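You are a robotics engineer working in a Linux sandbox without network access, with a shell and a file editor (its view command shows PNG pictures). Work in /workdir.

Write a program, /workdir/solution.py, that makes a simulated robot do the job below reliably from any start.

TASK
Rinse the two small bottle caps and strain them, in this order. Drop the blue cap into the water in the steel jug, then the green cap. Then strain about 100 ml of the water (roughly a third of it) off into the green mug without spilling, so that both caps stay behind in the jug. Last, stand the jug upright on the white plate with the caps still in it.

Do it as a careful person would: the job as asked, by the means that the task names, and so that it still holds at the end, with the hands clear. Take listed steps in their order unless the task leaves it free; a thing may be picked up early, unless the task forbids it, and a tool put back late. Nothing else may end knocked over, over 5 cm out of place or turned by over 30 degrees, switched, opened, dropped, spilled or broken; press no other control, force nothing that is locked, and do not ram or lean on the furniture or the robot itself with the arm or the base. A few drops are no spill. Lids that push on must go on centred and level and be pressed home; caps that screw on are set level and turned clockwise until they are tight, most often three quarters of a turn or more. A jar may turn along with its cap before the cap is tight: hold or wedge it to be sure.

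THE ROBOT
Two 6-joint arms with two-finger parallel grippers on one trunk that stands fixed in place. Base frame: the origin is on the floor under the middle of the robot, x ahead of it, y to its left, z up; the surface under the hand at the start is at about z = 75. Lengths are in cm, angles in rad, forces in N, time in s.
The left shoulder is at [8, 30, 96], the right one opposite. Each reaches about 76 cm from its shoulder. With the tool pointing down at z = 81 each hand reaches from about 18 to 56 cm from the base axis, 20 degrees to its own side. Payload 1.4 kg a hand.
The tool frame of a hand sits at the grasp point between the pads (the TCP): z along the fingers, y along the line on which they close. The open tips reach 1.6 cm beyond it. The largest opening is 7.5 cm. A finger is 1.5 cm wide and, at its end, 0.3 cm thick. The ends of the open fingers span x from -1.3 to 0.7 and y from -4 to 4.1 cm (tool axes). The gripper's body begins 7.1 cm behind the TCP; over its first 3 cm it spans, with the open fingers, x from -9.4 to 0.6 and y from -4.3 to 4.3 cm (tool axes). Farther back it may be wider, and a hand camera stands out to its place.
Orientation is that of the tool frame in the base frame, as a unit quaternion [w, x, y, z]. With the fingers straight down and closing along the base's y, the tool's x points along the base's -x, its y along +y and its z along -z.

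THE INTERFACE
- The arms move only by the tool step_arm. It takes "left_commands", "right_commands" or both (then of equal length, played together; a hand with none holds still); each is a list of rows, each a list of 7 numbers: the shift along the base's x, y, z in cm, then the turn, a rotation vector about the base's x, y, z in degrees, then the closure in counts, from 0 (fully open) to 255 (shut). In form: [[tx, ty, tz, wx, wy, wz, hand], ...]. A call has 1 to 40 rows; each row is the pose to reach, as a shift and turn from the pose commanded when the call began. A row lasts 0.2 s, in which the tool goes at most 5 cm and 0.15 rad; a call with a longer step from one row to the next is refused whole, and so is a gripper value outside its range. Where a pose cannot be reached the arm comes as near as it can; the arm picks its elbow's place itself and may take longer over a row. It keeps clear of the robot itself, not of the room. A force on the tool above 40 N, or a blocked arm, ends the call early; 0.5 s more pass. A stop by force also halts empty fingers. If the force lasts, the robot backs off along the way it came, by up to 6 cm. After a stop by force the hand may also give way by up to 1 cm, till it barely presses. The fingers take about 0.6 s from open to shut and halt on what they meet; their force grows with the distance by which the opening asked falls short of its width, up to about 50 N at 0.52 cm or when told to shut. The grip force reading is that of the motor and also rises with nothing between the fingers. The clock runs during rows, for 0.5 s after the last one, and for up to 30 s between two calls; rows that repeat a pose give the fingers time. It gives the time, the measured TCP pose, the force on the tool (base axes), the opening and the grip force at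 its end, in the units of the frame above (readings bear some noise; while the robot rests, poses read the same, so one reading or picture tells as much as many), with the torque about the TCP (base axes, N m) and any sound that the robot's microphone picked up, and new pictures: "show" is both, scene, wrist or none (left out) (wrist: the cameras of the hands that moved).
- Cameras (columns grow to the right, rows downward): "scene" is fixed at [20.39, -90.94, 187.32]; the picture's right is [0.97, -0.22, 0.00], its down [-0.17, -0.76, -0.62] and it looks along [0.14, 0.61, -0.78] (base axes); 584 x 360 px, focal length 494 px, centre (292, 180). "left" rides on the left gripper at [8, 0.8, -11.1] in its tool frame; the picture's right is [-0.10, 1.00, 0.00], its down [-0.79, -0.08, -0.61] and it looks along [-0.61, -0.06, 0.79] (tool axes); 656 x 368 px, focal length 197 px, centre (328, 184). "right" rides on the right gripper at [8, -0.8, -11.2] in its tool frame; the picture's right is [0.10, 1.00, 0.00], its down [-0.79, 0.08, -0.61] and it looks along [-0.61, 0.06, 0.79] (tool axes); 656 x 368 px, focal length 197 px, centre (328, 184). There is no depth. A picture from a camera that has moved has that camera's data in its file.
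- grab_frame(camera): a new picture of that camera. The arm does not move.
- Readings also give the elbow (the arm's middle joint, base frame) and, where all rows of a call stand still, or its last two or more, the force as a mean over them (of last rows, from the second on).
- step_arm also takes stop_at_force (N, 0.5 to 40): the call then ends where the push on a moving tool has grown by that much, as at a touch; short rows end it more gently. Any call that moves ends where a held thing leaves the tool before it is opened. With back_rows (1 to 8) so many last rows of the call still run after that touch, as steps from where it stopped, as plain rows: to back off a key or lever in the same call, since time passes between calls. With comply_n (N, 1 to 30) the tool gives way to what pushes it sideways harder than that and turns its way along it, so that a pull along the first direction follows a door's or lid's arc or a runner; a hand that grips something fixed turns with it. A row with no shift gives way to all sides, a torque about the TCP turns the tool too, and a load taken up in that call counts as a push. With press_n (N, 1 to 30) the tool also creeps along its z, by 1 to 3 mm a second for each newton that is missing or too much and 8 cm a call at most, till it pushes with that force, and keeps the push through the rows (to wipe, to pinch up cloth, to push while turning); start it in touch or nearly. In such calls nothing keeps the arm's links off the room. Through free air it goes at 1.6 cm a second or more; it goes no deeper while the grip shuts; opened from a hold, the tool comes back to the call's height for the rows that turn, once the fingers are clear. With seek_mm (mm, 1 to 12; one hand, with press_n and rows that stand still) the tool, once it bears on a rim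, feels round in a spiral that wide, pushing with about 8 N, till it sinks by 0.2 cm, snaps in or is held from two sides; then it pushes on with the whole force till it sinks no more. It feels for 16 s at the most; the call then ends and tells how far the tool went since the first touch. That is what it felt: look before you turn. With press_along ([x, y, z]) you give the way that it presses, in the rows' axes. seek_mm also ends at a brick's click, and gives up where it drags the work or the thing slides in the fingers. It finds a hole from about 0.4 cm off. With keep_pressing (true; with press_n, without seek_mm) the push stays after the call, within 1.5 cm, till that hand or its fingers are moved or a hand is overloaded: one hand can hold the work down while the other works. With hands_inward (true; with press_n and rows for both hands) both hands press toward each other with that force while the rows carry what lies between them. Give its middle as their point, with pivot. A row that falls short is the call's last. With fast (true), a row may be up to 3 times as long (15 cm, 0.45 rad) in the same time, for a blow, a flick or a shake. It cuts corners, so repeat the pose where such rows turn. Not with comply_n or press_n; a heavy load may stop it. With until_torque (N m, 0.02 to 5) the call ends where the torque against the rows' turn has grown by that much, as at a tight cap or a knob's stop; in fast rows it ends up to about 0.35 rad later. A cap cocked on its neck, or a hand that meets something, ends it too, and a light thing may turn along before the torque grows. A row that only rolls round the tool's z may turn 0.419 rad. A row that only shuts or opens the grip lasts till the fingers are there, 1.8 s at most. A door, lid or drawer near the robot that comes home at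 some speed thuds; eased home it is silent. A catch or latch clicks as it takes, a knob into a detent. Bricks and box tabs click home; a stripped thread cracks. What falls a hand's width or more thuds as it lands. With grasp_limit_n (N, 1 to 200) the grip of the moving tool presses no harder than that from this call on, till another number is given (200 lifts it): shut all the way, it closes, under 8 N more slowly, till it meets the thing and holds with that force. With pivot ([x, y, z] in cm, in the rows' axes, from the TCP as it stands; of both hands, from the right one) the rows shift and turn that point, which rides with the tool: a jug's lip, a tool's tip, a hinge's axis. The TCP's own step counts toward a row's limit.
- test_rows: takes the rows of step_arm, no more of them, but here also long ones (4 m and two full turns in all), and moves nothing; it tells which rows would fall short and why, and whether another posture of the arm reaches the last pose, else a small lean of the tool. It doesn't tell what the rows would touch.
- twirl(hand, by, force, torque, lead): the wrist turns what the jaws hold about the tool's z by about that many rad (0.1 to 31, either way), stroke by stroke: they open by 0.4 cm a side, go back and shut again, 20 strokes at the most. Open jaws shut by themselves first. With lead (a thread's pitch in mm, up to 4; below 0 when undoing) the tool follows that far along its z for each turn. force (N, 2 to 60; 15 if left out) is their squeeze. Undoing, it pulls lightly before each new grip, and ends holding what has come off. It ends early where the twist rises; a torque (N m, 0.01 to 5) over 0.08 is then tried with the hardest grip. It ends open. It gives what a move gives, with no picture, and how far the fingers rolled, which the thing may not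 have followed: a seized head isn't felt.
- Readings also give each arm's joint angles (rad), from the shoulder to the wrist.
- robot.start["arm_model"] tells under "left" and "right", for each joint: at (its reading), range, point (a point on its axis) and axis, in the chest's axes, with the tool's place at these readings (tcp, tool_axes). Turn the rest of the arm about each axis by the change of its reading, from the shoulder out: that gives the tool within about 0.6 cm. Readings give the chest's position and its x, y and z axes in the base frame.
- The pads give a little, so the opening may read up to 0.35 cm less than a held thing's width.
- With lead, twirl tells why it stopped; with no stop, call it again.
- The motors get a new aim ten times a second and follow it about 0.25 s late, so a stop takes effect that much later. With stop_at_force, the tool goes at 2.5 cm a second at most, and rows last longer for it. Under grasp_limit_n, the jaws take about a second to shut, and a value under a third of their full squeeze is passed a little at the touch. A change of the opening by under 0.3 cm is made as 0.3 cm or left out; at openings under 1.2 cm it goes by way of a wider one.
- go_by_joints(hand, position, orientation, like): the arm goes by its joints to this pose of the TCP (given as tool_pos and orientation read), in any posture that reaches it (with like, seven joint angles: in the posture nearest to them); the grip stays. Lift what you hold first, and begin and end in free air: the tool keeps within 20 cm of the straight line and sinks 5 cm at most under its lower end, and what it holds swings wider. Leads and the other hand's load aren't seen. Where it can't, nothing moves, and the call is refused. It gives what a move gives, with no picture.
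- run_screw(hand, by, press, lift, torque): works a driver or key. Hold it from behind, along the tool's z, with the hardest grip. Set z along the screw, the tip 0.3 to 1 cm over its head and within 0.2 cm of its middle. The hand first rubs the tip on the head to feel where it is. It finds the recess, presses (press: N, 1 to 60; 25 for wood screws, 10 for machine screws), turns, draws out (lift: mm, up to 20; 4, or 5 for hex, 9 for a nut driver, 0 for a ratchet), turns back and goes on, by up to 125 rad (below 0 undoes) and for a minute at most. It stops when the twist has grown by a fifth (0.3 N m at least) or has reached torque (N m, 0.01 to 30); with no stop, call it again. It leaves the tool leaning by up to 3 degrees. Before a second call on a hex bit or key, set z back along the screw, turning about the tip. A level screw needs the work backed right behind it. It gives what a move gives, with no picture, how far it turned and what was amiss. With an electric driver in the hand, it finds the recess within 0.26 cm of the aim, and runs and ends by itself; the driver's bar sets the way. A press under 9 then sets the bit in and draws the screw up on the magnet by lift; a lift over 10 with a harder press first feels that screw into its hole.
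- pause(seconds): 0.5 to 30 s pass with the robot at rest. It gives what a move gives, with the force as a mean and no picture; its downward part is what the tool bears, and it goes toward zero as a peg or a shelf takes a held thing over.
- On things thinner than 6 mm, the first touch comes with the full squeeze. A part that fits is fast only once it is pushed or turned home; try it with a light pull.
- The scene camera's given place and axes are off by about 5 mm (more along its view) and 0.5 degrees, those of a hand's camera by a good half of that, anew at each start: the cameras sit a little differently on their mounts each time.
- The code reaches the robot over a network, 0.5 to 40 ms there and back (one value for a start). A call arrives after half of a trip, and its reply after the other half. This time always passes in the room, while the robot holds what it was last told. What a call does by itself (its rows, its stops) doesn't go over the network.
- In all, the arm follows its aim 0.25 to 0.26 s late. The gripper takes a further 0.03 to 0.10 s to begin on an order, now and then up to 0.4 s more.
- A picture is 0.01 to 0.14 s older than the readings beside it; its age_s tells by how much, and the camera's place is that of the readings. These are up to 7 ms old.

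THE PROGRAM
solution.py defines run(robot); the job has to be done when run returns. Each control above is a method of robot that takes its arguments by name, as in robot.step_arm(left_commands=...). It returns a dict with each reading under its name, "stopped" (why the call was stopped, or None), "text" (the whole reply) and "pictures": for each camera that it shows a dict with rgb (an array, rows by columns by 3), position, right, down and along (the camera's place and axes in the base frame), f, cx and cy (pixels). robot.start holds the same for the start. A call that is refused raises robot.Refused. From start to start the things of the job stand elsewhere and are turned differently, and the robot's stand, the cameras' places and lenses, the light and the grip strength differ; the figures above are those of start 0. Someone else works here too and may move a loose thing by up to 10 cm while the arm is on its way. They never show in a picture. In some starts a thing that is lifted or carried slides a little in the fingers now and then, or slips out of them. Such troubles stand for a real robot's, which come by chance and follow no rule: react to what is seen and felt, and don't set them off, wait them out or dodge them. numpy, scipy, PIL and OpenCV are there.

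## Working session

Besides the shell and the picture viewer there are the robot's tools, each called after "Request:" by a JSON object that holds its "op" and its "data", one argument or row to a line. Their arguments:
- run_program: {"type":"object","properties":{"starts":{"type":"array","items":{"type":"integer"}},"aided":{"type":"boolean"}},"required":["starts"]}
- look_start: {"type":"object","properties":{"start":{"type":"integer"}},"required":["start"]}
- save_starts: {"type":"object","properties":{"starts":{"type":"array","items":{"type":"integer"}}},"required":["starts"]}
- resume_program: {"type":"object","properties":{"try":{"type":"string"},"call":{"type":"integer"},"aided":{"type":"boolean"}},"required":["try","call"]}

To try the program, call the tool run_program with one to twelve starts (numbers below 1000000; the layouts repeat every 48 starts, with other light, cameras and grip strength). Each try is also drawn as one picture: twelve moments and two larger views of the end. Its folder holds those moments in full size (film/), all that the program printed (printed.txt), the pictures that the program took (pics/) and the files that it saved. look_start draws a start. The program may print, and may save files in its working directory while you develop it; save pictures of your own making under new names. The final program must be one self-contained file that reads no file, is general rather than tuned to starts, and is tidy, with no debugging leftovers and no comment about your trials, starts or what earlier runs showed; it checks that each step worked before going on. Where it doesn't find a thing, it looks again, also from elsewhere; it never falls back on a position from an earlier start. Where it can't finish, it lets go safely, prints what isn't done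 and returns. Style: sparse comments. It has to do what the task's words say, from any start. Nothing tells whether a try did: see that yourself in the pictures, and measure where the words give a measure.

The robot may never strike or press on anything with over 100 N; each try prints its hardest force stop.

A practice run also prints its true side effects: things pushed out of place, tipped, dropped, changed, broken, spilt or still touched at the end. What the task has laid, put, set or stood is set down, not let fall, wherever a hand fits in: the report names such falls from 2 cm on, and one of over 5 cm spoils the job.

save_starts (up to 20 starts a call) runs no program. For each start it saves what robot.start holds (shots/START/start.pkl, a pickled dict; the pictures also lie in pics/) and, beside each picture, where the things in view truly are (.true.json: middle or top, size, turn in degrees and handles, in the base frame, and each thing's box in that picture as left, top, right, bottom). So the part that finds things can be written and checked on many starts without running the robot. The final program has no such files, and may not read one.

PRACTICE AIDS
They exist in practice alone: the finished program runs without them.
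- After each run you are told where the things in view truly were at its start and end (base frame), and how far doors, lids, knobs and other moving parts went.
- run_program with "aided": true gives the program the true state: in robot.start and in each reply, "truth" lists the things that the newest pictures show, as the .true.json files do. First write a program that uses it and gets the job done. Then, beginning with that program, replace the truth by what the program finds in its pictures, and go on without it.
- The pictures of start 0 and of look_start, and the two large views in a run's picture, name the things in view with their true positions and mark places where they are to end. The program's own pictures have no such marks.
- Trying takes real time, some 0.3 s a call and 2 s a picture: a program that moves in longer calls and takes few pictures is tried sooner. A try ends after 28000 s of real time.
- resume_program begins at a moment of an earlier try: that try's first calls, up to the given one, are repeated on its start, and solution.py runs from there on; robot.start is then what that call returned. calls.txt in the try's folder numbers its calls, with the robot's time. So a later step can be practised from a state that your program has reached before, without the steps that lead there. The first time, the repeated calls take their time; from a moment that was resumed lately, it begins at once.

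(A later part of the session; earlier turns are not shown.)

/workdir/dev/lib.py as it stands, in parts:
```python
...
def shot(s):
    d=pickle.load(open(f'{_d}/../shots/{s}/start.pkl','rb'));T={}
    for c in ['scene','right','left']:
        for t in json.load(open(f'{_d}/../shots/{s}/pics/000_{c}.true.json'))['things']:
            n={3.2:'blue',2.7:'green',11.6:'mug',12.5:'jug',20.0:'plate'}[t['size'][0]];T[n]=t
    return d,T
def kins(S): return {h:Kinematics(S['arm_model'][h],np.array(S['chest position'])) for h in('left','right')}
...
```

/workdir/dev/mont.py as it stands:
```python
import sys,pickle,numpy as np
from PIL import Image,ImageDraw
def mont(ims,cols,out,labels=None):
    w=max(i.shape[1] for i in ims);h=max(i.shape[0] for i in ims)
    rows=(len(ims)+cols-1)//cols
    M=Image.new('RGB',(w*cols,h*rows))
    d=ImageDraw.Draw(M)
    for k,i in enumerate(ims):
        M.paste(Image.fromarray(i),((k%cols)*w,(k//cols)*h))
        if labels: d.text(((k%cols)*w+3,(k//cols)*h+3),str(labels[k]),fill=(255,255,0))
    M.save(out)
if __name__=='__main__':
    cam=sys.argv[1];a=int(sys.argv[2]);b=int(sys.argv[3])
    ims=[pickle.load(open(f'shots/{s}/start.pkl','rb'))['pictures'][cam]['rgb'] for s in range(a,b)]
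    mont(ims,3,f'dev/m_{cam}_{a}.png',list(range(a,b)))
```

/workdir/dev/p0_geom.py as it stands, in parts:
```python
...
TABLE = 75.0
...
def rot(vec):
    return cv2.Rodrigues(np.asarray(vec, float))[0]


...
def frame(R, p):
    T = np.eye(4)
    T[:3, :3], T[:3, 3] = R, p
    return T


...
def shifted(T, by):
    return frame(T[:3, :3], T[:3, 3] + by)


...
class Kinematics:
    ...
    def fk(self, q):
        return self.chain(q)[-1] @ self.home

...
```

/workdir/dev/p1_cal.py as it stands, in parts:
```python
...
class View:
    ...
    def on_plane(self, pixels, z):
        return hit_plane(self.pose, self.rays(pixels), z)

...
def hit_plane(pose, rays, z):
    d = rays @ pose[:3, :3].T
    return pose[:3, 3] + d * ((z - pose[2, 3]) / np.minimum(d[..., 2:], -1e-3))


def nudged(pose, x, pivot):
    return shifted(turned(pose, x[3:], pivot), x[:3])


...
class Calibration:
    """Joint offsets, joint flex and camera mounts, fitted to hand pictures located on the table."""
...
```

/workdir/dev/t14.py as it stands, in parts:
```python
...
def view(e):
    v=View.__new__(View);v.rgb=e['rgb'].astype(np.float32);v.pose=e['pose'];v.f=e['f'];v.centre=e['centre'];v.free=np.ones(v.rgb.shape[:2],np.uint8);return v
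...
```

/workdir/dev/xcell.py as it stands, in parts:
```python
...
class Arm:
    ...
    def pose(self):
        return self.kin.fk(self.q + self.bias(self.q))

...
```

```bash
cd /workdir; cat dev/p0_geom.py dev/p1_cal.py
```

```text
import cv2
import numpy as np
from scipy.optimize import least_squares
from scipy.spatial.transform import Rotation

TABLE = 75.0
UP = np.array([0.0, 0.0, 1.0])
rad = np.radians


# ---------------------------------------------------------------- geometry

def rot(vec):
    return cv2.Rodrigues(np.asarray(vec, float))[0]


def rotvec(R):
    return Rotation.from_matrix(R).as_rotvec()


def unit(v):
    v = np.asarray(v, float)
    return v / np.linalg.norm(v)


def frame(R, p):
    T = np.eye(4)
    T[:3, :3], T[:3, 3] = R, p
    return T


def inverse(T):
    return frame(T[:3, :3].T, -T[:3, :3].T @ T[:3, 3])


def apply(T, points):
    return np.asarray(points, float) @ T[:3, :3].T + T[:3, 3]


def shifted(T, by):
    return frame(T[:3, :3], T[:3, 3] + by)


def turned(T, vec, pivot):
    R = rot(vec)
    return frame(R @ T[:3, :3], pivot + R @ (T[:3, 3] - pivot))


def gap(A, B):
    """Distance and angle between two poses."""
    return np.linalg.norm(A[:3, 3] - B[:3, 3]), np.linalg.norm(rotvec(A[:3, :3] @ B[:3, :3].T))


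def between(A, B, step, turn):
    """Poses along the straight way from A to B, without A."""
    v, d = rotvec(B[:3, :3] @ A[:3, :3].T), B[:3, 3] - A[:3, 3]
    n = int(max(np.linalg.norm(d) / step, np.linalg.norm(v) / turn)) + 1
    return [frame(rot(v * s) @ A[:3, :3], A[:3, 3] + d * s) for s in np.arange(1, n + 1) / n]


def wrap(a):
    return (a + np.pi) % (2 * np.pi) - np.pi


def heading(a):
    return np.array([np.cos(a), np.sin(a), 0.0])


def bearing(v):
    return np.arctan2(v[1], v[0])


def standing(xy, yaw=0.0, lift=0.0):
    return frame(rot(UP * yaw), [xy[0], xy[1], TABLE + lift])


def tool_pose(pos, azimuth, lean, flip=False):
    """Fingers leaning from straight down toward the azimuth; the camera trails, or leads when flipped."""
    z = heading(azimuth) * np.sin(lean) - UP * np.cos(lean)
    y = heading(azimuth + np.pi / 2) * (-1 if flip else 1)
    return frame(np.column_stack([np.cross(y, z), y, z]), pos)


def ring(radius, z, n=48):
    a = np.arange(n) * 2 * np.pi / n
    return np.column_stack([radius * np.cos(a), radius * np.sin(a), np.full(n, z)])


def blur(a, sigma):
    return cv2.GaussianBlur(a, (0, 0), sigma)


class Kinematics:
    """Six joints: a yaw, three parallel pitches, a wrist yaw and a roll."""
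    JOINTS = [0, 1, 3, 4, 5, 6]

    def __init__(self, model, chest):
        J = self.JOINTS
        self.at = np.array(model["at"])[J]
        self.range = np.array(model["range"])[J]
        self.point = P = np.array(model["point"])[J] + chest
        self.axis = A = np.array([unit(model["axis"][j]) for j in J])
        axes = Rotation.from_matrix(np.array(model["tool_axes"]).T).as_matrix()
        self.home = frame(axes, np.array(model["tcp"]) + chest)
        self.base = P[0] * [1, 1, 0]
        out = np.cross(A[1], UP)
        self.yaw0 = bearing(out)
        wrist = P[5] + A[5] * ((P[4] - P[5]) @ A[5])
        flat = [np.array([(p - self.base) @ out, p[2]]) for p in (P[1], P[2], P[3], wrist)]
        links = np.diff(flat, axis=0)
        self.shoulder = flat[0]
        self.length = np.linalg.norm(links, axis=1)
        self.slope0 = np.arctan2(links[:, 1], links[:, 0])
        self.wrist = apply(inverse(self.home), wrist)
        self.swing0 = np.arcsin(axes[:, 2] @ A[1])
        self.swing_sign = np.sign(np.cross(A[4], axes[:, 2]) @ A[1])
        self.roll_sign = np.sign(A[5] @ axes[:, 2])

    def chain(self, q):
        T, out = np.eye(4), []
        for p, a, d in zip(self.point, self.axis, q - self.at):
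            R = rot(a * d)
            T = T @ frame(R, p - R @ p)
            out.append(T)
        return out

    def fk(self, q):
        return self.chain(q)[-1] @ self.home

    def ik(self, T):
        """Elbow-up joint angles for a tool pose, or None beyond the reach."""
        z = T[:3, 2]
        w = apply(T, self.wrist) - self.base
        yaw = bearing(w)
        c, s = np.cos(yaw), np.sin(yaw)
        swing = np.arcsin(np.clip(z[1] * c - z[0] * s, -1, 1))
        pitch = wrap(np.arctan2(z[2], z[0] * c + z[1] * s) + np.pi / 2) - np.pi / 2
        a, b, hand = self.length
        d = np.array([np.hypot(w[0], w[1]) - hand * np.cos(pitch), w[2] - hand * np.sin(pitch)]) - self.shoulder
        cos_bend = (d @ d - a * a - b * b) / (2 * a * b)
        if abs(cos_bend) > 1:
            return None
        bend = np.arccos(cos_bend)
        upper = bearing(d) + np.arctan2(b * np.sin(bend), a + b * cos_bend)
        drop = self.slope0 - [upper, upper - bend, pitch]
        q = self.at + [wrap(yaw - self.yaw0) * self.axis[0, 2], drop[0], drop[1] - drop[0], drop[2] - drop[1],
                       (swing - self.swing0) * self.swing_sign, 0]
        M = self.fk(q)[:3, :3].T @ T[:3, :3]
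        q[5] = wrap(q[5] + self.roll_sign * np.arctan2(M[1, 0], M[0, 0]))
        return q

    def margin(self, q):
        """Room to the nearest joint stop; a straight elbow counts as one."""
        bend = self.slope0[0] - self.slope0[1] + q[2] - self.at[2]
        return min((q - self.range[:, 0]).min(), (self.range[:, 1] - q).min(), 0.5 * (bend - 0.1))

    def places(self, q):
        """Joint points, joint axes and the tool pose."""
        chain = self.chain(q)
        return (np.array([apply(T, p) for T, p in zip(chain, self.point)]),
                np.array([T[:3, :3] @ a for T, a in zip(chain, self.axis)]), chain[-1] @ self.home)

    def torques(self, q, load=None):
        """Rough gravity torques (N m); load is (kg, place in the tool frame)."""
        P, A, T = self.places(q)
        masses = [(1.2, (P[1] + P[2]) / 2, 2), (1.0, (P[2] + P[3]) / 2, 3), (0.4, P[3], 3), (0.4, P[4], 4),
                  (0.7, apply(T, [-4, 0, -10]), 6)]
        if load is not None:
            masses.append((load[0], apply(T, load[1]), 6))
        out = np.zeros(6)
        for kg, c, n in masses:
            r = c - P[:n]
            out[:n] += 0.098 * kg * (r[:, 0] * A[:n, 1] - r[:, 1] * A[:n, 0])
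        return out


# ---------------------------------------------------------------- cameras and self-calibration

class View:
    """A picture with the pose of its camera."""

    def __init__(self, picture):
        axes = np.array([picture["right"], picture["down"], picture["along"]]).T
        self.pose = frame(Rotation.from_matrix(axes).as_matrix(), picture["position"])
        self.rgb = np.asarray(picture["rgb"], np.float32)
        self.f, self.centre = picture["f"], np.array([picture["cx"], picture["cy"]]) - 0.5
        self.free = np.ones(self.rgb.shape[:2], np.uint8)

    @property
    def eye(self):
        return self.pose[:3, 3]

    def pixels(self, points):
        q = (np.asarray(points) - self.eye) @ self.pose[:3, :3]
        return np.where(q[..., 2:] > 0.5, q[..., :2] / np.maximum(q[..., 2:], 0.5) * self.f + self.centre, -1e4)

    def rays(self, pixels):
        """Directions in the camera's own axes."""
        u = (np.asarray(pixels) - self.centre) / self.f
        return np.concatenate([u, np.ones(u.shape[:-1] + (1,))], axis=-1)

    def on_plane(self, pixels, z):
        return hit_plane(self.pose, self.rays(pixels), z)

    def sample(self, image, points):
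        """The image's values at a 2-d array of world points; 0 outside the picture."""
        u = self.pixels(points).astype(np.float32)
        return cv2.remap(image, u[..., 0], u[..., 1], cv2.INTER_LINEAR)

    def outline(self, points, grow=0):
        """Mask of the convex hull of world points."""
        mask = np.zeros(self.rgb.shape[:2], np.uint8)
        u = self.pixels(points)
        u = u[u[:, 0] > -1e4]
        if len(u) > 2:
            hull = cv2.convexHull(np.round(np.clip(u, -5000, 5000)).astype(np.int32))
            cv2.fillConvexPoly(mask, hull, 1)
            if grow:
                cv2.polylines(mask, [hull], True, 1, 2 * grow)
        return mask


def hit_plane(pose, rays, z):
    d = rays @ pose[:3, :3].T
    return pose[:3, 3] + d * ((z - pose[2, 3]) / np.minimum(d[..., 2:], -1e-3))


def nudged(pose, x, pivot):
    return shifted(turned(pose, x[3:], pivot), x[:3])


class TableMap:
    """The grain of the table top as the scene camera sees it. Hand pictures are located on it."""
    STEP, ORIGIN, SIZE = 0.2, np.array([8.0, -75.0]), (460, 750)

    def __init__(self, scene):
        i, j = np.indices(self.SIZE)
        self.points = np.dstack([self.ORIGIN[0] + self.STEP * i, self.ORIGIN[1] + self.STEP * j,
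                                 np.full(self.SIZE, TABLE)])
        self.grain, self.known = self.texture(scene, scene.pose, 9.0)

    def texture(self, view, pose, reach):
        """Fine detail of the picture laid out on the table, without dark things and hard edges."""
        height = pose[2, 3] - TABLE
        points = apply(view.pose @ inverse(pose), self.points)
        light = np.log(view.rgb @ np.float32([0.25, 0.3, 0.45]) + 4)
        light = view.sample(blur(light, max(0.3, 0.35 * view.f * self.STEP / height)), points)
        ok = view.sample(view.free.astype(np.float32), points) > 0.99
        ok &= np.linalg.norm(self.points[..., :2] - pose[:2, 3], axis=2) < reach * height
        if ok.any():
            ok &= light > np.percentile(light[ok], 70) - 0.7
        edge = np.hypot(*np.gradient(blur(light, 1.2))) > 0.035
        w = (cv2.dilate((edge | ~ok).astype(np.uint8), np.ones((5, 5))) == 0).astype(np.float32)

        def mean(a, sigma):
            return blur(a * w, sigma) / (blur(w, sigma) + 1e-4)

        detail = mean(light, 1.2) - mean(light, 5)
        return np.clip(detail / (np.sqrt(mean(detail ** 2, 15)) + 1e-3), -2.5, 2.5) * w, w

    def patches(self, view, pose, reach, half, span, stride):
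        """Centres of textured patches and their correlation with the map over all shifts up to span."""
        grain, w = self.texture(view, pose, reach)
        size, pad = 2 * half + 1, half + span
        usable = (cv2.blur(w, (size, size)) > 0.45) & (cv2.blur(self.known, (size, size)) > 0.3)
        centres, scores = [], []
        for i, j in np.argwhere(usable[pad:-pad:stride, pad:-pad:stride]) * stride + pad:
            own = np.s_[i - half:i + half + 1, j - half:j + half + 1]
            around = self.grain[i - pad:i + pad + 1, j - pad:j + pad + 1]
            scores.append(cv2.matchTemplate(around, grain[own], cv2.TM_CCORR) / size ** 2)
            centres.append(self.points[own][w[own] > 0].mean(axis=0))
        return np.array(centres), np.array(scores)

    def search(self, view, pivot, spread):
        """Coarse camera pose: the one for which most patches agree with the map."""
        pose, span = view.pose, 35
        centres, scores = self.patches(view, pose, 2.0, 20, span, 20)
        if len(centres) < 4:
            return pose
        scores = np.array([np.maximum(blur(s, 1.5), 0) ** 2 for s in scores])

        def merit(X):
            R = Rotation.from_rotvec(X[:, 3:]).as_matrix()
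            eye = (pivot + R @ (pose[:3, 3] - pivot) + X[:, :3])[:, None]
            d = (centres - pose[:3, 3]) @ R.transpose(0, 2, 1)
            hits = eye + d * (TABLE - eye[..., 2:]) / np.minimum(d[..., 2:], -1e-3)
            k = np.clip(np.round((hits - centres) / self.STEP) + span, 0, 2 * span).astype(int)
            return scores[np.arange(len(centres)), k[..., 0], k[..., 1]].sum(axis=1)

        dice = np.random.default_rng(0)
        X = dice.normal(size=(20000, 6)) * spread
        for scale in (0.3, 0.2, 0.1, 0.05):
            X = X[np.argsort(-merit(X))[:100]]
            X = np.vstack([X, np.repeat(X, 30, axis=0) + dice.normal(size=(3000, 6)) * spread * scale])
        return nudged(pose, X[np.argmax(merit(X))], pivot)

    def locate(self, view, pivot, doubt):
        """Corrects view.pose; doubt is its error (cm, rad). Gives matched rays and table points, or None."""
        spread = np.repeat(doubt, 3)
        pose = self.search(view, pivot, spread)
        x = np.r_[apply(pose @ inverse(view.pose), pivot) - pivot, rotvec(pose[:3, :3] @ view.pose[:3, :3].T)]
        for span in (8, 4):
            centres, scores = self.patches(view, pose, 2.5, 15, span, 12)
            found = [(c, peak(s)) for c, s in zip(centres, scores)]
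            found = [(c, p) for c, p in found if p is not None and p[2] > 0.15]
            if len(found) < 12:
                return None
            seen, peaks = (np.array(a) for a in zip(*found))
            rays = (seen - pose[:3, 3]) @ pose[:3, :3]
            seen[:, :2] += (peaks[:, :2] - span) * self.STEP

            def misses(x):
                return (hit_plane(nudged(view.pose, x, pivot), rays, TABLE) - seen)[:, :2] * peaks[:, 2:] / 0.04

            for scale in (span / 2, 1.0):
                x = least_squares(lambda x: np.r_[misses(x).ravel(), x / spread], x, loss="cauchy", f_scale=scale,
                                  x_scale=spread).x
            pose = nudged(view.pose, x, pivot)
        good = np.linalg.norm(misses(x), axis=1) / peaks[:, 2] * 0.04 < 0.2
        view.support = int(good.sum()), len(centres)
        if good.sum() < max(12, 0.2 * len(centres)):
            return None
        view.pose = pose
        return rays[good], seen[good]


def peak(score):
    """Sub-pixel row, column and height of an inner maximum."""
    i, j = np.unravel_index(np.argmax(score), score.shape)
    if not (0 < i < score.shape[0] - 1 and 0 < j < score.shape[1] - 1):
        return None
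    return (i + vertex(*score[i - 1:i + 2, j]), j + vertex(*score[i, j - 1:j + 2]), score[i, j])


def vertex(a, b, c):
    return (c - a) / (2 * (2 * b - a - c) + 1e-9)


class Calibration:
    """Joint offsets, joint flex and camera mounts, fitted to hand pictures located on the table."""
    FLEX = np.array([0.0, 0.002, 0.005, 0.005, 0.005, 0.0])
    HAND_SPREAD = [0.02] * 3 + [0.04] * 3 + [0.3] * 3 + [0.005] * 3
    SPREAD = np.array([0.6] * 3 + [0.009] * 3 + [0.002] * 3 + 2 * HAND_SPREAD)

    def __init__(self, kinematics, scene):
        self.kinematics, self.scene, self.scene_given = kinematics, scene, scene.pose
        self.x = np.zeros(len(self.SPREAD))
        self.shots = []
        self.map = TableMap(scene)

    @staticmethod
    def own(x, name):
        return x[9:21] if name == "left" else x[21:33]

    def bias(self, name, torques, x=None):
        """True joint angles less those read."""
        x = self.x if x is None else x
        return self.own(x, name)[:6] + (self.FLEX + np.r_[0, x[6:9], x[8], 0]) * torques

    def mount(self, name, given, x=None):
        m = self.own(self.x if x is None else x, name)[6:]
        return given @ frame(rot(m[3:]), m[:3])

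    def doubt(self, name):
        n = sum(shot[0] == name for shot in self.shots)
        return (1.2, 0.06) if n == 0 else (0.8, 0.03) if n < 5 else (0.4, 0.015)

    def add(self, name, q, given_mount, rays, points):
        keep = np.linspace(0, len(rays) - 1, min(len(rays), 60)).astype(int)
        scene_rays = apply(inverse(self.scene.pose), points[keep])
        self.shots.append((name, q, self.kinematics[name].torques(q), given_mount, rays[keep], scene_rays))

    def misses(self, x):
        scene = nudged(self.scene_given, x[:6], self.scene_given[:3, 3])
        out = [x / self.SPREAD]
        for name, q, torques, given, rays, scene_rays in self.shots:
            pose = self.kinematics[name].fk(q + self.bias(name, torques, x)) @ self.mount(name, given, x)
            miss = (hit_plane(pose, rays, TABLE) - hit_plane(scene, scene_rays, TABLE))[:, :2]
            out.append(miss.ravel() / 0.35)
        return np.concatenate(out)

    def fit(self):
        self.x = least_squares(self.misses, self.x, x_scale=self.SPREAD, max_nfev=8).x
        self.scene.pose = nudged(self.scene_given, self.x[:6], self.scene_given[:3, 3])
        self.map = TableMap(self.scene)
```

```bash
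cd /workdir; cat dev/p2_plan.py dev/xcell.py dev/x2.py dev/x3.py dev/lib.py dev/v.py dev/t14.py dev/t11.py
```

```text
# ---------------------------------------------------------------- shapes and free paths

CAP_SIZE = {"blue": (1.6, 1.3), "green": (1.35, 1.1)}
MUG_RADIUS, MUG_HEIGHT = 3.9, 9.5
PLATE_RADIUS, PLATE_HEIGHT = 9.9, 2.0
JUG_HEIGHT, JUG_MOUTH, JUG_FOOT, JUG_SPOUT = 11.0, 3.45, 4.3, 4.4
# The jug's and the mug's own x points to the handle.
JUG_LIP = np.array([-JUG_SPOUT, 0, JUG_HEIGHT])
JUG_STRAP = np.array([[3.6, 0, 9.1], [4.5, 0, 9.55], [5.5, 0, 9.7], [6.5, 0, 9.5], [7.3, 0, 8.9], [7.85, 0, 8.0],
                      [8.0, 0, 7.2], [7.8, 0, 6.1], [7.2, 0, 5.0], [6.3, 0, 4.0], [5.3, 0, 3.35], [4.3, 0, 3.05]])
MUG_EAR = np.array([[4.3, 0, 7.9], [5.5, 0, 8.1], [6.7, 0, 7.3], [7.2, 0, 5.9], [6.9, 0, 4.4], [5.9, 0, 3.2],
                    [4.5, 0, 2.5]])
# Upright cylinders that enclose each thing: offset along its x, radius, height.
COLUMNS = {"jug": [(0, JUG_FOOT, 6), (0, 3.8, JUG_HEIGHT), (-3.4, 1.1, JUG_HEIGHT), (5, 1.1, 9.8), (7, 1.1, 9.6)],
           "mug": [(0, MUG_RADIUS, MUG_HEIGHT), (5, 1.2, 8.7), (6.7, 1.1, 8.3)],
           "plate": [(0, PLATE_RADIUS, PLATE_HEIGHT)],
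           "blue": [(0, *CAP_SIZE["blue"])], "green": [(0, *CAP_SIZE["green"])]}


def jug_radius(h):
    return np.maximum(JUG_FOOT - 0.09 * h, JUG_MOUTH)


JUG_SKIN = np.vstack([ring(jug_radius(h), h, 16) for h in (0, 2, 4, 6, 7.5, 9, JUG_HEIGHT)] + [JUG_LIP, JUG_STRAP])


def hand_balls(width):
    """Balls (x, y, z, radius) that fill the hand and its camera, in the tool frame."""
    balls = [(x, s * (width / 2 + y), z, r) for s in (-1, 1)
             for x, y, z, r in ((0, 0.1, 0.9, 0.7), (-0.6, 0.2, -0.6, 1.1), (-1.2, 0.5, -2.6, 1.7), (-2.2, 0.9, -5.2, 2.6))]
    balls += [(x, y, -9, 2.3) for x in (-7.4, -4.4, -1.4) for y in (-3, 0, 3)]
    return np.array(balls + [(-4.4, 0, -12.5, 3.6), (3, 0, -12.3, 1.5), (8, 0, -11.3, 2.4)])


def arm_balls(kin, q, width):
    """Balls for a whole arm in the base frame, and the tool pose."""
    P, _, T = kin.places(q)
    hand = hand_balls(width)
    wrist = apply(T, kin.wrist)
    links = np.vstack([np.linspace(P[1], P[2], 5)[2:], np.linspace(P[2], P[3], 6)[1:], wrist,
                       wrist + 4.5 * unit(P[4] - wrist)])
    return np.vstack([np.column_stack([apply(T, hand[:, :3]), hand[:, 3]]),
                      np.column_stack([links, np.full(len(links), 4.2)])]), T


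class Obstacles:
    """Things on the table, the robot's own stand and the other arm."""

    def __init__(self, things, balls):
        self.columns = np.array([[*apply(T, [x, 0, 0])[:2], r, TABLE + h]
                                 for name, T in things.items() for x, r, h in COLUMNS[name]] + [[0, 0, 6, 200]])
        self.balls = balls

    def room(self, balls):
        """Least distance of balls from anything but the table top."""
        P, r, C = balls[:, :3], balls[:, 3], self.columns
        side = np.linalg.norm(P[:, None, :2] - C[:, :2], axis=2) - C[:, 2]
        over = P[:, 2:] - C[:, 3]
        things = np.hypot(np.maximum(side, 0), np.maximum(over, 0)) + np.minimum(np.maximum(side, over), 0)
        stand = np.maximum.reduce([P[:, 0] - 15, abs(P[:, 1]) - 45, P[:, 2] - 92])
        arm = np.linalg.norm(P[:, None] - self.balls[:, :3], axis=2) - self.balls[:, 3] - 1.5
        return (np.minimum.reduce([things.min(axis=1), stand, arm.min(axis=1)]) - r).min()


def headroom(balls):
    return (balls[:, 2] - balls[:, 3]).min() - TABLE


def route(start, goal, weights, slack, detour, tries=300):
    """Corners of a short path along which slack stays above zero, or no worse than at the nearer end."""
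    ends = min(slack(start), 0), min(slack(goal), 0)

    def length(a, b):
        return np.linalg.norm((a - b) * weights)

    def free(a, b):
        steps = np.linspace(a, b, int(length(a, b) / 1.5) + 2)[1:-1]
        for x in steps[np.argsort(np.arange(len(steps)) % 4, kind="stable")]:
            allowed = min(0, ends[0] + 0.15 * length(x, start), ends[1] + 0.15 * length(x, goal))
            if slack(x) < allowed - 0.2:
                return False
        return True

    if free(start, goal):
        return [start, goal]
    dice = np.random.default_rng(0)
    vias = sorted((detour(dice) for _ in range(tries)), key=lambda v: length(start, v) + length(v, goal))
    first, last = [], []
    for via in vias:
        if slack(via) > 0:
            a, b = free(start, via), free(via, goal)
            if a and b:
                return [start, via, goal]
            first += [via] * a
            last += [via] * b
    for a in first[:8]:
        for b in last[:8]:
            if free(a, b):
                return [start, a, b, goal]
    return None
import pickle, time


def read_pose(reply, name):
    w, x, y, z = reply[name + "_orientation"]
    return frame(Rotation.from_quat([x, y, z, w]).as_matrix(), reply[name + "_tool_pos"])


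class Cell:
    def __init__(self, robot):
        self.robot, self.last = robot, robot.start
        self.kin = {h: Kinematics(robot.start["arm_model"][h], np.array(robot.start["chest position"])) for h in ("left", "right")}
        self.cal = None
        self.arms = {h: Arm(self, h) for h in ("left", "right")}
        self.log = []
        self.hist = []
        self.truth = {}
        self.note(robot.start)

    def note(self, reply):
        for t in reply.get("truth", []):
            self.truth[{3.2: 'blue', 2.7: 'green', 11.6: 'mug', 12.5: 'jug', 20.0: 'plate'}.get(t['size'][0], t["name"])] = t

    def scene(self, tag="scene"):
        r = self.robot.grab_frame(camera="scene")
        self.note(r)
        v = View(r["pictures"]["scene"])
        if self.cal:
            v.pose = self.cal.scene.pose
        self.keep(tag, v)
        return v

    def keep(self, tag, v):
        self.log.append(dict(tag=tag, rgb=v.rgb.astype(np.uint8), pose=v.pose, f=v.f, centre=v.centre, time=self.last["time"], truth=dict(self.truth),
                             tools={h: a.pose for h, a in self.arms.items()}, last={k: v for k, v in self.last.items() if k not in ('pictures', 'text')}, hist=list(self.hist)))

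    def save(self):
        pickle.dump(self.log, open("log.pkl", "wb"))


class Arm:
    def __init__(self, cell, name):
        self.cell, self.name, self.kin = cell, name, cell.kin[name]
        self.closure, self.load = 0, None
        self.given_mount = inverse(self.read) @ View(cell.last["pictures"][name]).pose

    def reading(self, what):
        return self.cell.last[self.name + "_" + what]

    @property
    def read(self):
        return read_pose(self.cell.last, self.name)

    @property
    def q(self):
        return np.array(self.reading("joint angles"))[Kinematics.JOINTS]

    def bias(self, q):
        return self.cell.cal.bias(self.name, self.kin.torques(q, self.load)) if self.cell.cal else np.zeros(6)

    @property
    def pose(self):
        return self.kin.fk(self.q + self.bias(self.q))

    def to_read(self, T):
        q = self.kin.ik(T)
        return self.kin.fk(q - self.bias(q))

    def play(self, poses, **kw):
        base = self.kin.fk(self.q)
        self.cell.hist = [self.q] + [self.kin.ik(T) for T in poses]
        poses = [self.to_read(T) for T in poses]
        while poses:
            part, poses = poses[:40], poses[40:]
            rows = [[*map(float, T[:3, 3] - base[:3, 3]), *map(float, np.degrees(rotvec(T[:3, :3] @ base[:3, :3].T))), self.closure] for T in part]
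            self.cell.last = self.cell.robot.step_arm(**{self.name + "_commands": rows}, **kw)
            if self.cell.last["stopped"]:
                print("stopped", self.cell.last["stopped"])
                return False
            base = part[-1]
        return True

    def line(self, T, step=2.5, turn=0.1, **kw):
        return self.play(between(self.pose, T, step, turn) + [T], **kw)

    def joints(self, T):
        q0, q1 = self.q + self.bias(self.q), self.kin.ik(T)
        n = int(np.abs(q1 - q0).sum() / 0.11) + 2
        return self.play([self.kin.fk(q0 + (q1 - q0) * s) for s in np.arange(1, n + 1) / n] + [T])

    def obstacles(self, ignore=()):
        other = self.cell.arms["left" if self.name == "right" else "right"]
        things = {n: standing(t["centre"], rad(t["yaw"])) for n, t in self.cell.truth.items() if n in COLUMNS and n not in ignore and not (n in CAP_SIZE and t["centre"][2] > 76.5)}
        return Obstacles(things, arm_balls(other.kin, other.q, 7.5)[0])

    def slack(self, q, obs, keep=2.5):
        balls, T = arm_balls(self.kin, q, self.reading("gripper_width"))
        return min(obs.room(balls) - keep, headroom(balls) - 1.5, 30 * (self.kin.margin(q) - 0.03))

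    def travel(self, T):
        obs = self.obstacles()
        q0, q1 = self.q + self.bias(self.q), self.kin.ik(T)

        def detour(dice):
            s = dice.uniform(0, 1)
            return q0 + (q1 - q0) * s + dice.normal(size=6) * [0.25, 0.3, 0.3, 0.4, 0.3, 0.3] + [0, -0.2, -0.1, -0.1, 0, 0]

        W = np.array([45, 45, 35, 22, 17, 10])
        path = route(q0, q1, W, lambda q: self.slack(q, obs), detour)
        if path is None:
            print("no path")
            return False
        qs = np.vstack([np.linspace(a, b, int(max(np.abs(b - a)[1:].sum() + abs(b - a)[0], np.abs((b - a) * W).sum() / 35) / 0.11) + 2)[1:] for a, b in zip(path, path[1:])])
        self.before = qs[-2]
        return self.play([self.kin.fk(q) for q in qs] + [T])

    def settle(self, T, tol=0.12):
        for i in range(4):
            d, a = gap(self.pose, T)
            if d < tol and a < tol / 12:
                break
            self.line(T)
        print("  settle", i, np.round(self.pose[:3, 3] - T[:3, 3], 2), round(np.degrees(gap(self.pose, T)[1]), 2))

    def jaws(self, width, n=4, **kw):
        self.closure = int(round(255 * (1 - width / 7.5)))
        self.cell.last = self.cell.robot.step_arm(**{self.name + "_commands": [[0] * 6 + [self.closure]] * n}, **kw)
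        print("  jaws", width, self.reading("gripper_width"), self.reading("grip_force"), self.reading("force"))

    def look(self, tag="look", learn=False, locate=True):
        r = self.cell.robot.grab_frame(camera=self.name)
        self.cell.note(r)
        v = View(r["pictures"][self.name])
        cal = self.cell.cal
        guess = v.pose = self.pose @ cal.mount(self.name, self.given_mount)
        v.support = None
        if locate:
            found = cal.map.locate(v, self.pose[:3, 3], cal.doubt(self.name))
            P = self.pose[:3, 3]
            print("  look", tag, self.name, bool(found), v.support, np.round(apply(v.pose @ inverse(guess), P) - P, 2), np.round(np.degrees(rotvec(v.pose[:3, :3] @ guess[:3, :3].T)), 2))
            if found and learn:
                cal.add(self.name, self.q, self.given_mount, *found)
                cal.fit()
        self.cell.keep(tag, v)
        return v

    def polar(self, radius, inward, z):
        s = -1 if self.name == "left" else 1
        return self.kin.base + heading(rad(inward) * s) * radius + UP * z

    def park(self):
        s = -1 if self.name == "left" else 1
        self.joints(tool_pose(self.polar(28, -50, 100), rad(-50) * s, 0))


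def calibrate(cell):
    for a in cell.arms.values():
        a.line(shifted(a.pose, UP * 11))
        a.park()
    cell.cal = Calibration(cell.kin, cell.scene())
    for a in cell.arms.values():
        s = -1 if a.name == "left" else 1
        for radius, inward, z, az, lean, flip in [(36, 15, 98, 15, 0, 0), (38, 35, 97, -60, 5, 0), (38, 30, 97, 125, 0, 0), (55, 35, 98, 35, 35, 0), (42, 50, 96, 110, 30, 0), (45, 10, 96, -40, 30, 0)]:
            T = tool_pose(a.polar(radius, inward, z), rad(az) * s, rad(lean), flip)
            a.joints(T)
            t0 = time.time()
            a.look("cal", learn=True)
            print("   margin", round(a.kin.margin(a.kin.ik(T)), 2), "cpu", round(time.time() - t0, 1))
        a.park()
    x = cell.cal.x
    print("scene", np.round(x[:3], 2), np.round(np.degrees(x[3:6]), 2), "flex", np.round(np.degrees(x[6:9]), 2))
    for o in (9, 21):
        print(np.round(np.degrees(x[o:o + 6]), 2), np.round(x[o + 6:o + 9], 2), np.round(np.degrees(x[o + 9:o + 12]), 2))


def gaze(arm, target, dist=24, off=30, az=None):
    """Pose with the camera looking at target from off degrees off vertical"""
    best = None
    for a in (np.arange(0, 360, 15) if az is None else [az]):
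        eye = target + dist * (heading(rad(a)) * np.sin(rad(off)) + UP * np.cos(rad(off)))
        for ta in np.arange(0, 360, 15):
            for lean in (0, 15, 30, 45):
                T = tool_pose([0, 0, 0], rad(ta), rad(lean))
                T[:3, 3] = eye - T[:3, :3] @ arm.given_mount[:3, 3]
                d = apply(inverse(T @ arm.given_mount), target)
                u = d[:2] / d[2] * 197
                if d[2] < 0 or not (-140 < u[1] < -60 and abs(u[0]) < 150) or T[2, 3] < 92:
                    continue
                q = arm.kin.ik(T)
                if q is None:
                    continue
                m = min(arm.kin.margin(q), 0.3) - abs(u[0]) / 3000
                if best is None or m > best[0]:
                    best = m, T
    return best[1]
def run(robot):
    cell = Cell(robot)
    try:
        go(cell)
    finally:
        cell.save()


def go(cell):
    L, R = cell.arms["left"], cell.arms["right"]
    calibrate(cell)
    jug = cell.truth["jug"]
    J = standing(jug["centre"], rad(jug["yaw"]))
    L.joints(gaze(L, J[:3, 3] + UP * 11)); L.look("jug0")
    for name, a in (("blue", L), ("green", L)):
        c = np.array(cell.truth[name]["centre"])
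        az = bearing(c - a.kin.base)
        T = tool_pose([c[0], c[1], TABLE + 1.6 + 0.3], az, 0)
        a.joints(shifted(T, UP * 18))
        a.line(shifted(T, UP * 4)); a.settle(shifted(T, UP * 4))
        a.look("pre " + name)
        a.line(shifted(T, UP * 0.6), step=1); a.settle(T)
        a.jaws(0, grasp_limit_n=12)
        a.line(shifted(T, UP * 15))
        a.look("held " + name)
        print(cell.truth[name], a.reading("gripper_width"))
        D = tool_pose(J[:3, 3] + UP * 12.5, bearing(J[:3, 3] - a.kin.base), 0)
        a.line(shifted(D, UP * 4)); a.settle(shifted(D, UP * 4)); a.line(D, step=1); a.settle(D)
        a.jaws(4.2)
        print(cell.last["text"][-300:])
        a.line(shifted(D, UP * 8))
        a.jaws(7.5, grasp_limit_n=200)
        a.look("dropped " + name)
        print(cell.truth[name])
    L.joints(gaze(L, J[:3, 3] + UP * 11)); L.look("jug1")
    G = tool_pose([7.5, 0, 7], -np.pi / 2, rad(62))
    for sgn in (1, -1):
        G = tool_pose([7.5, 0, 7], sgn * np.pi / 2, rad(62))
        G = shifted(G, -G[:3, 2] * 0.3)
        q = L.kin.ik(J @ G)
        if q is not None and L.kin.margin(q) > 0.05:
            break
    print("sgn", sgn)
    T = J @ G
    pre = shifted(T, -T[:3, 2] * 5)
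    L.jaws(3.0)
    L.joints(shifted(pre, UP * 14)); L.line(pre); L.settle(pre)
    R.joints(gaze(R, J[:3, 3] + UP * 9, 26, 40, -100)); R.look("obs pre")
    L.look("pre handle", locate=False)
    L.line(T, step=0.7); L.settle(T)
    R.look("obs in"); L.look("in handle", locate=False)
    print(cell.truth["jug"])
    L.jaws(0, n=6)
    R.look("obs closed")
    print(cell.truth["jug"])
    L.line(shifted(T, UP * 4), step=0.7); L.settle(shifted(T, UP * 4))
    R.look("obs lifted"); L.look("lifted", locate=False)
    print(cell.truth["jug"], L.reading("gripper_width"), L.reading("force"), L.reading("moment"))
    cell.robot.pause(seconds=8)
    cell.scene()
    print(cell.truth["jug"])
def run(robot):
    cell = Cell(robot)
    try:
        go(cell)
    finally:
        cell.save()


def go(cell):
    for a in cell.arms.values():
        a.line(shifted(a.pose, UP * 11))
        a.park()
    cell.cal = Calibration(cell.kin, cell.scene())
    cell.scene(); cell.scene()
    rng = np.random.default_rng(3)
    for a in cell.arms.values():
        n = 0
        while n < 24:
            p = a.polar(rng.uniform(25, 72), rng.uniform(-10, 65), rng.uniform(80, 104))
            T = tool_pose(p, rng.uniform(-np.pi, np.pi), rad(rng.uniform(0, 55)), rng.random() < 0.5)
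            q = a.kin.ik(T)
            if q is None or a.slack(q, a.obstacles()) < 1.5 or p[0] < 28 or p[0] > 72:
                continue
            C = T @ a.given_mount
            d = C[:3, :3] @ unit([0, -0.5, 1])
            hit = hit_plane(C, unit([0, -0.5, 1]), TABLE)
            if d[2] > -0.75 or not (32 < hit[0] < 78 and abs(hit[1]) < 38) or C[2, 3] < 88:
                continue
            if a.travel(T):
                a.look("cal " + a.name, locate=False)
                n += 1
        s = -1 if a.name == "left" else 1
        a.travel(tool_pose(a.polar(28, -50, 100), rad(-50) * s, 0))
import glob,os,pickle,json,sys,time
_d=os.path.dirname(os.path.abspath(__file__))
for _f in sorted(glob.glob(_d+'/p[0-9]_*.py')): exec(compile(open(_f).read(),_f,'exec'),globals())
np.set_printoptions(precision=2,suppress=True,linewidth=170)
sys.path.insert(0,_d)
from mont import mont
def pose_of(reply, hand):
    w, x, y, z = reply[hand + "_orientation"]
    return frame(Rotation.from_quat([x, y, z, w]).as_matrix(), reply[hand + "_tool_pos"])
def shot(s):
    d=pickle.load(open(f'{_d}/../shots/{s}/start.pkl','rb'));T={}
    for c in ['scene','right','left']:
        for t in json.load(open(f'{_d}/../shots/{s}/pics/000_{c}.true.json'))['things']:
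            n={3.2:'blue',2.7:'green',11.6:'mug',12.5:'jug',20.0:'plate'}[t['size'][0]];T[n]=t
    return d,T
def kins(S): return {h:Kinematics(S['arm_model'][h],np.array(S['chest position'])) for h in('left','right')}
from PIL import Image
def pics(run):
    d=glob.glob(f'{_d}/../runs/{int(run):03d}_*')[0];out=[]
    for f in sorted(glob.glob(d+'/pics/*.png')):
        p=json.load(open(f[:-4]+'.json'));p['rgb']=np.array(Image.open(f).convert('RGB'));n,c=os.path.basename(f)[:-4].split('_');out.append((int(n),c,p))
    return out
import sys,pickle,glob;sys.path.insert(0,'dev')
import numpy as np,cv2
from mont import mont
run=glob.glob(f'runs/{int(sys.argv[1]):03d}_*')[0]
L=pickle.load(open(run+'/log.pkl','rb'))
sel=eval(sys.argv[2]) if len(sys.argv)>2 else range(len(L))
ims=[np.clip(L[i]['rgb']*1.3,0,255).astype(np.uint8) for i in sel];lab=[f"{i} {L[i]['tag']}" for i in sel]
mont(ims,int(sys.argv[3]) if len(sys.argv)>3 else 3,'dev/v.png',lab)
import sys;sys.path.insert(0,'dev')
from lib import *
def view(e):
    v=View.__new__(View);v.rgb=e['rgb'].astype(np.float32);v.pose=e['pose'];v.f=e['f'];v.centre=e['centre'];v.free=np.ones(v.rgb.shape[:2],np.uint8);return v
if __name__=='__main__':
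  for st in(23,6):
    L=pickle.load(open(f'runs/006_start{st}/log.pkl','rb'));d,T=shot(st);K=kins(d);GM={h:inverse(pose_of(d,h))@View(d['pictures'][h]).pose for h in K}
    sc=view(L[0]);sc.rgb=(sc.rgb+L[1]['rgb']+L[2]['rgb'])/3
    print('noise',np.std(L[1]['rgb'].astype(float)-L[2]['rgb'])/1.41)
    cal=Calibration(K,sc);out=[]
    for e in L[3:]:
        h=e['tag'].split()[1];v=view(e);v.support=None;q=np.array(e['last'][h+'_joint angles'])[Kinematics.JOINTS]
        f=cal.map.locate(v,e['tools'][h][:3,3],(1,0.06))
        if not f: print('fail',h,v.support,v.eye);continue
        H=np.array(e['hist']);s=np.zeros(6)
        for dq in np.diff(H,axis=0): s=np.clip(s+dq/0.015,-1,1)
        cal.add(h,q,GM[h],*f);out.append(s)
    pickle.dump((cal.shots,out,sc.rgb,L[0]),open(f'dev/shots{st}.pkl','wb'))
import sys;sys.path.insert(0,'dev')
from lib import *
d,T=shot(6);K=kins(d);GM={h:inverse(pose_of(d,h))@View(d['pictures'][h]).pose for h in K}
P=[p for p in pics(int(sys.argv[1])) if p[0]>0]
cal=Calibration(K,View([p for p in P if p[1]=='scene'][0][2]))
def blue(v):
    r=v.rgb;m=(r[...,2]>1.7*r[...,0]+5)&(r[...,2]>1.3*r[...,1])
    n,l,st,c=cv2.connectedComponentsWithStats(m.astype(np.uint8))
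    if n<2:return None
    return v.on_plane(c[1+np.argmax(st[1:,4])],75.7)[:2]-T['blue']['centre'][:2]
for n,h,p in P:
    if h=='scene':continue
    v=View(p);q=K[h].ik(v.pose@inverse(GM[h]));tool=K[h].fk(q+cal.bias(h,K[h].torques(q)))
    g=v.pose=tool@cal.mount(h,GM[h]);v.support=None
    f=cal.map.locate(v,tool[:3,3],cal.doubt(h))
    print(n,h,bool(f),v.support,apply(v.pose@inverse(g),tool[:3,3])-tool[:3,3],np.degrees(rotvec(v.pose[:3,:3]@g[:3,:3].T)),end=' ')
    if f: cal.add(h,q,GM[h],*f);cal.fit()
    print('blue err',blue(cal.scene))
x=cal.x
print("scene", x[:3],np.degrees(x[3:6]), "flex", np.degrees(x[6:9]))
for o in (9, 21): print(np.degrees(x[o:o + 6]),x[o + 6:o + 9],np.degrees(x[o + 9:o + 12]))
```

```bash
cd /workdir; cat > dev/t15.py <<'E'
import sys;sys.path.insert(0,'dev')
from lib import *
from t14 import view
def blue(v,T):
    r=v.rgb;m=(r[...,2]>1.7*r[...,0]+5)&(r[...,2]>1.3*r[...,1])
    n,l,st,c=cv2.connectedComponentsWithStats(m.astype(np.uint8))
    if n<2:return None
    return v.on_plane(c[1+np.argmax(st[1:,4])],75.7)[:2]-T['blue']['centre'][:2]
for st in(23,6):
    shots,dirs,rgb,e0=pickle.load(open(f'dev/shots{st}.pkl','rb'));d,T=shot(st);K=kins(d)
    sc=view(e0);sc.rgb=rgb.astype(np.float32);given=sc.pose.copy()
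    print('start',st,len(shots),'blue err raw',blue(sc,T))
    for mode in ['off','off+flex','off+flex+back','off+flex+back+f','off+flex+back+f+base']:
        # x: scene6, flex5, back6, L12,R12, f3, base 6+6
        SP=np.r_[[.6]*3,[.009]*3,[0.005 if 'flex' in mode else 1e-7]*5,[0.01 if 'back' in mode else 1e-7]*6,Calibration.HAND_SPREAD*2,[0.02 if '+f' in mode[8:] else 1e-7]*3,[0.5 if 'base' in mode else 1e-7]*6]
        def poses(x):
            for (name,q,tq,gm,rays,sr),s in zip(shots,dirs):
                o=x[17:29] if name=='left' else x[29:41]
                b=o[:6]+np.r_[0,x[6:11]]*tq+x[11:17]*s
                P=K[name].fk(q+b)@gm@frame(rot(o[9:]),o[6:9])
                P=shifted(P,x[44:47] if name=='left' else x[47:50])
                k=1+x[42 if name=='left' else 43]
                yield P,rays*[k,k,1],sr*[1+x[41],1+x[41],1]
        def res(x):
            S=nudged(given,x[:6],given[:3,3]);out=[x/SP]
            for P,r,sr in poses(x): out.append((hit_plane(P,r,TABLE)-hit_plane(S,sr,TABLE))[:,:2].ravel()/0.35)
            return np.concatenate(out)
        r=least_squares(res,np.zeros(50),x_scale=SP,max_nfev=15,loss='soft_l1');x=r.x
        sc.pose=nudged(given,x[:6],given[:3,3])
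        print(mode,'rms',round(np.std(r.fun[50:])*.35,3),'blue',blue(sc,T),'scene',x[:3],np.degrees(x[3:6]),'flex',np.degrees(x[6:11]),'back',np.degrees(x[11:17]),'f',x[41:44]*100,'base',x[44:])
        for o in(17,29):print('     ',np.degrees(x[o:o+6]),x[o+6:o+9],np.degrees(x[o+9:o+12]))
E
time python3 dev/t15.py
```

```text
start 23 48 blue err raw [ 69.14 -20.66]
off rms 0.445 blue [ 67.51 -22.62] scene [-0.33 -1.31 -0.25] [-0.22 -0.06 -1.19] flex [ 0.  0.  0.  0. -0.] back [-0. -0. -0. -0. -0.  0.] f [-0.  0.  0.] base [-0.  0. -0.  0. -0. -0.]
      [ 0.64 -0.28  1.69  1.46  1.19  3.26] [-0.04  0.42 -0.32] [-0.1   0.1   0.05]
      [-1.44  0.29  1.04  5.1  -1.15 -0.59] [ 0.14  0.27 -0.13] [-0.37  0.01 -0.04]
off+flex rms 0.372 blue [ 66.72 -22.49] scene [-1.16 -1.65 -0.66] [-0.19 -0.08 -1.1 ] flex [0.13 0.18 0.68 1.34 0.01] back [-0. -0.  0. -0. -0. -0.] f [-0. -0.  0.] base [-0.  0. -0.  0. -0. -0.]
      [ 0.94 -2.7   1.81  1.48  1.22  3.6 ] [0.02 0.2  0.23] [0.01 0.06 0.01]
      [-1.14 -1.73  1.06  4.84 -1.11 -0.5 ] [0.11 0.16 0.24] [-0.33  0.09  0.03]
off+flex+back rms 0.359 blue [ 66.75 -22.52] scene [-1.05 -1.77 -0.67] [-0.16 -0.07 -1.13] flex [ 0.14  0.2   0.65  1.18 -0.02] back [-0.12 -0.07  0.   -0.04 -0.07 -0.02] f [-0. -0.  0.] base [-0.  0. -0.  0. -0. -0.]
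      [ 0.95 -2.75  1.54  1.6   1.2   3.61] [0.01 0.2  0.31] [0.02 0.1  0.03]
      [-1.2  -1.66  0.72  4.95 -1.16 -0.53] [0.12 0.19 0.25] [-0.25  0.04 -0.01]
off+flex+back+f rms 0.355 blue [ 67.2  -22.64] scene [-0.62 -1.28 -0.21] [-0.22 -0.05 -1.21] flex [ 0.14  0.21  0.66  1.26 -0.01] back [-0.11 -0.06  0.   -0.04 -0.08 -0.03] f [-0.9  -0.65  1.14] base [-0.  0. -0.  0. -0. -0.]
      [ 1.02 -2.77  1.35  1.7   1.2   3.57] [0.02 0.16 0.15] [-0.01  0.08  0.02]
      [-1.26 -1.89  1.04  4.74 -1.21 -0.49] [0.11 0.22 0.61] [-0.21  0.02 -0.02]
off+flex+back+f+base rms 0.324 blue [ 68.5  -22.29] scene [0.06 0.1  0.86] [-0.24 -0.07 -0.95] flex [ 0.13  0.02  0.4  -0.5  -0.01] back [-0.15 -0.06  0.05 -0.05 -0.08 -0.03] f [-1.4  -0.36  0.96] base [-0.18  0.43 -0.16  0.14 -0.63 -1.05]
      [ 0.99 -1.87  1.19  2.08  1.15  3.7 ] [ 0.08  0.33 -0.16] [-0.02  0.13  0.03]
      [-0.91 -1.68  0.16  6.46 -1.38 -0.41] [0.17 0.47 0.06] [-0.22 -0.05 -0.09]
start 6 46 blue err raw [-0.3  0.2]
off rms 0.213 blue [-0.8   0.42] scene [-0.41 -0.79  1.38] [-0.05 -0.27 -0.24] flex [0. 0. 0. 0. 0.] back [-0. -0.  0. -0.  0. -0.] f [0. 0. 0.] base [-0.  0. -0.  0. -0. -0.]
      [ 0.82 -0.2   0.29  1.55  2.55 -4.94] [-0.12 -0.14  0.03] [ 0.16 -0.11 -0.01]
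      [ 0.05 -0.09  0.24  1.87  1.06  2.51] [0.24 0.09 0.24] [-0.1  -0.07 -0.07]
off+flex rms 0.186 blue [-1.05  0.42] scene [-0.66 -0.38  1.11] [-0.04 -0.3  -0.03] flex [ 0.07 -0.04  0.68  0.6   0.01] back [-0. -0.  0. -0.  0. -0.] f [-0.  0.  0.] base [-0. -0. -0.  0.  0.  0.]
      [ 0.83 -1.7   1.46  1.31  2.51 -4.74] [-0.11 -0.25  0.3 ] [ 0.13 -0.08  0.01]
      [ 0.35 -1.22  0.86  1.74  1.07  2.57] [0.19 0.03 0.54] [ 0.02 -0.03 -0.03]
off+flex+back rms 0.162 blue [-0.97  0.37] scene [-0.76 -0.5   1.01] [-0.04 -0.28 -0.17] flex [ 0.08  0.05  0.55  0.43 -0.02] back [-0.13 -0.06  0.01  0.   -0.02 -0.04] f [0. 0. 0.] base [-0. -0. -0.  0.  0. -0.]
      [ 0.92 -1.68  1.02  1.13  2.53 -4.76] [-0.12 -0.16  0.26] [ 0.18 -0.06  0.03]
      [ 0.27 -1.17  0.66  1.41  1.06  2.6 ] [0.2  0.14 0.41] [-0.01 -0.05 -0.05]
off+flex+back+f rms 0.161 blue [-0.98  0.33] scene [-0.98 -0.28  0.73] [-0.06 -0.29 -0.18] flex [ 0.08  0.07  0.5   0.36 -0.02] back [-0.13 -0.06  0.01  0.   -0.02 -0.04] f [0.43 0.5  0.17] base [-0. -0. -0.  0.  0. -0.]
      [ 0.95 -1.61  0.89  1.14  2.53 -4.75] [-0.13 -0.13  0.41] [ 0.21 -0.05  0.03]
      [ 0.25 -1.16  0.66  1.33  1.06  2.6 ] [0.19 0.16 0.44] [-0.01 -0.05 -0.04]
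off+flex+back+f+base rms 0.158 blue [-1.01  0.27] scene [-1.04  0.13  0.37] [-0.07 -0.27  0.01] flex [ 0.12  0.08  0.39  0.26 -0.02] back [-0.13 -0.06  0.01 -0.   -0.02 -0.04] f [0.29 0.17 0.18] base [ 0.09 -0.26 -0.6   0.32  0.15 -0.36]
      [ 0.75 -2.58  0.96  1.66  2.55 -4.77] [-0.12 -0.03  0.28] [ 0.19 -0.06  0.02]
      [ 0.43 -1.95  1.02  1.47  1.07  2.61] [0.19 0.3  0.4 ] [ 0.02 -0.05 -0.05]
real	0m31.358s
user	0m43.871s
sys	0m0.132s
```

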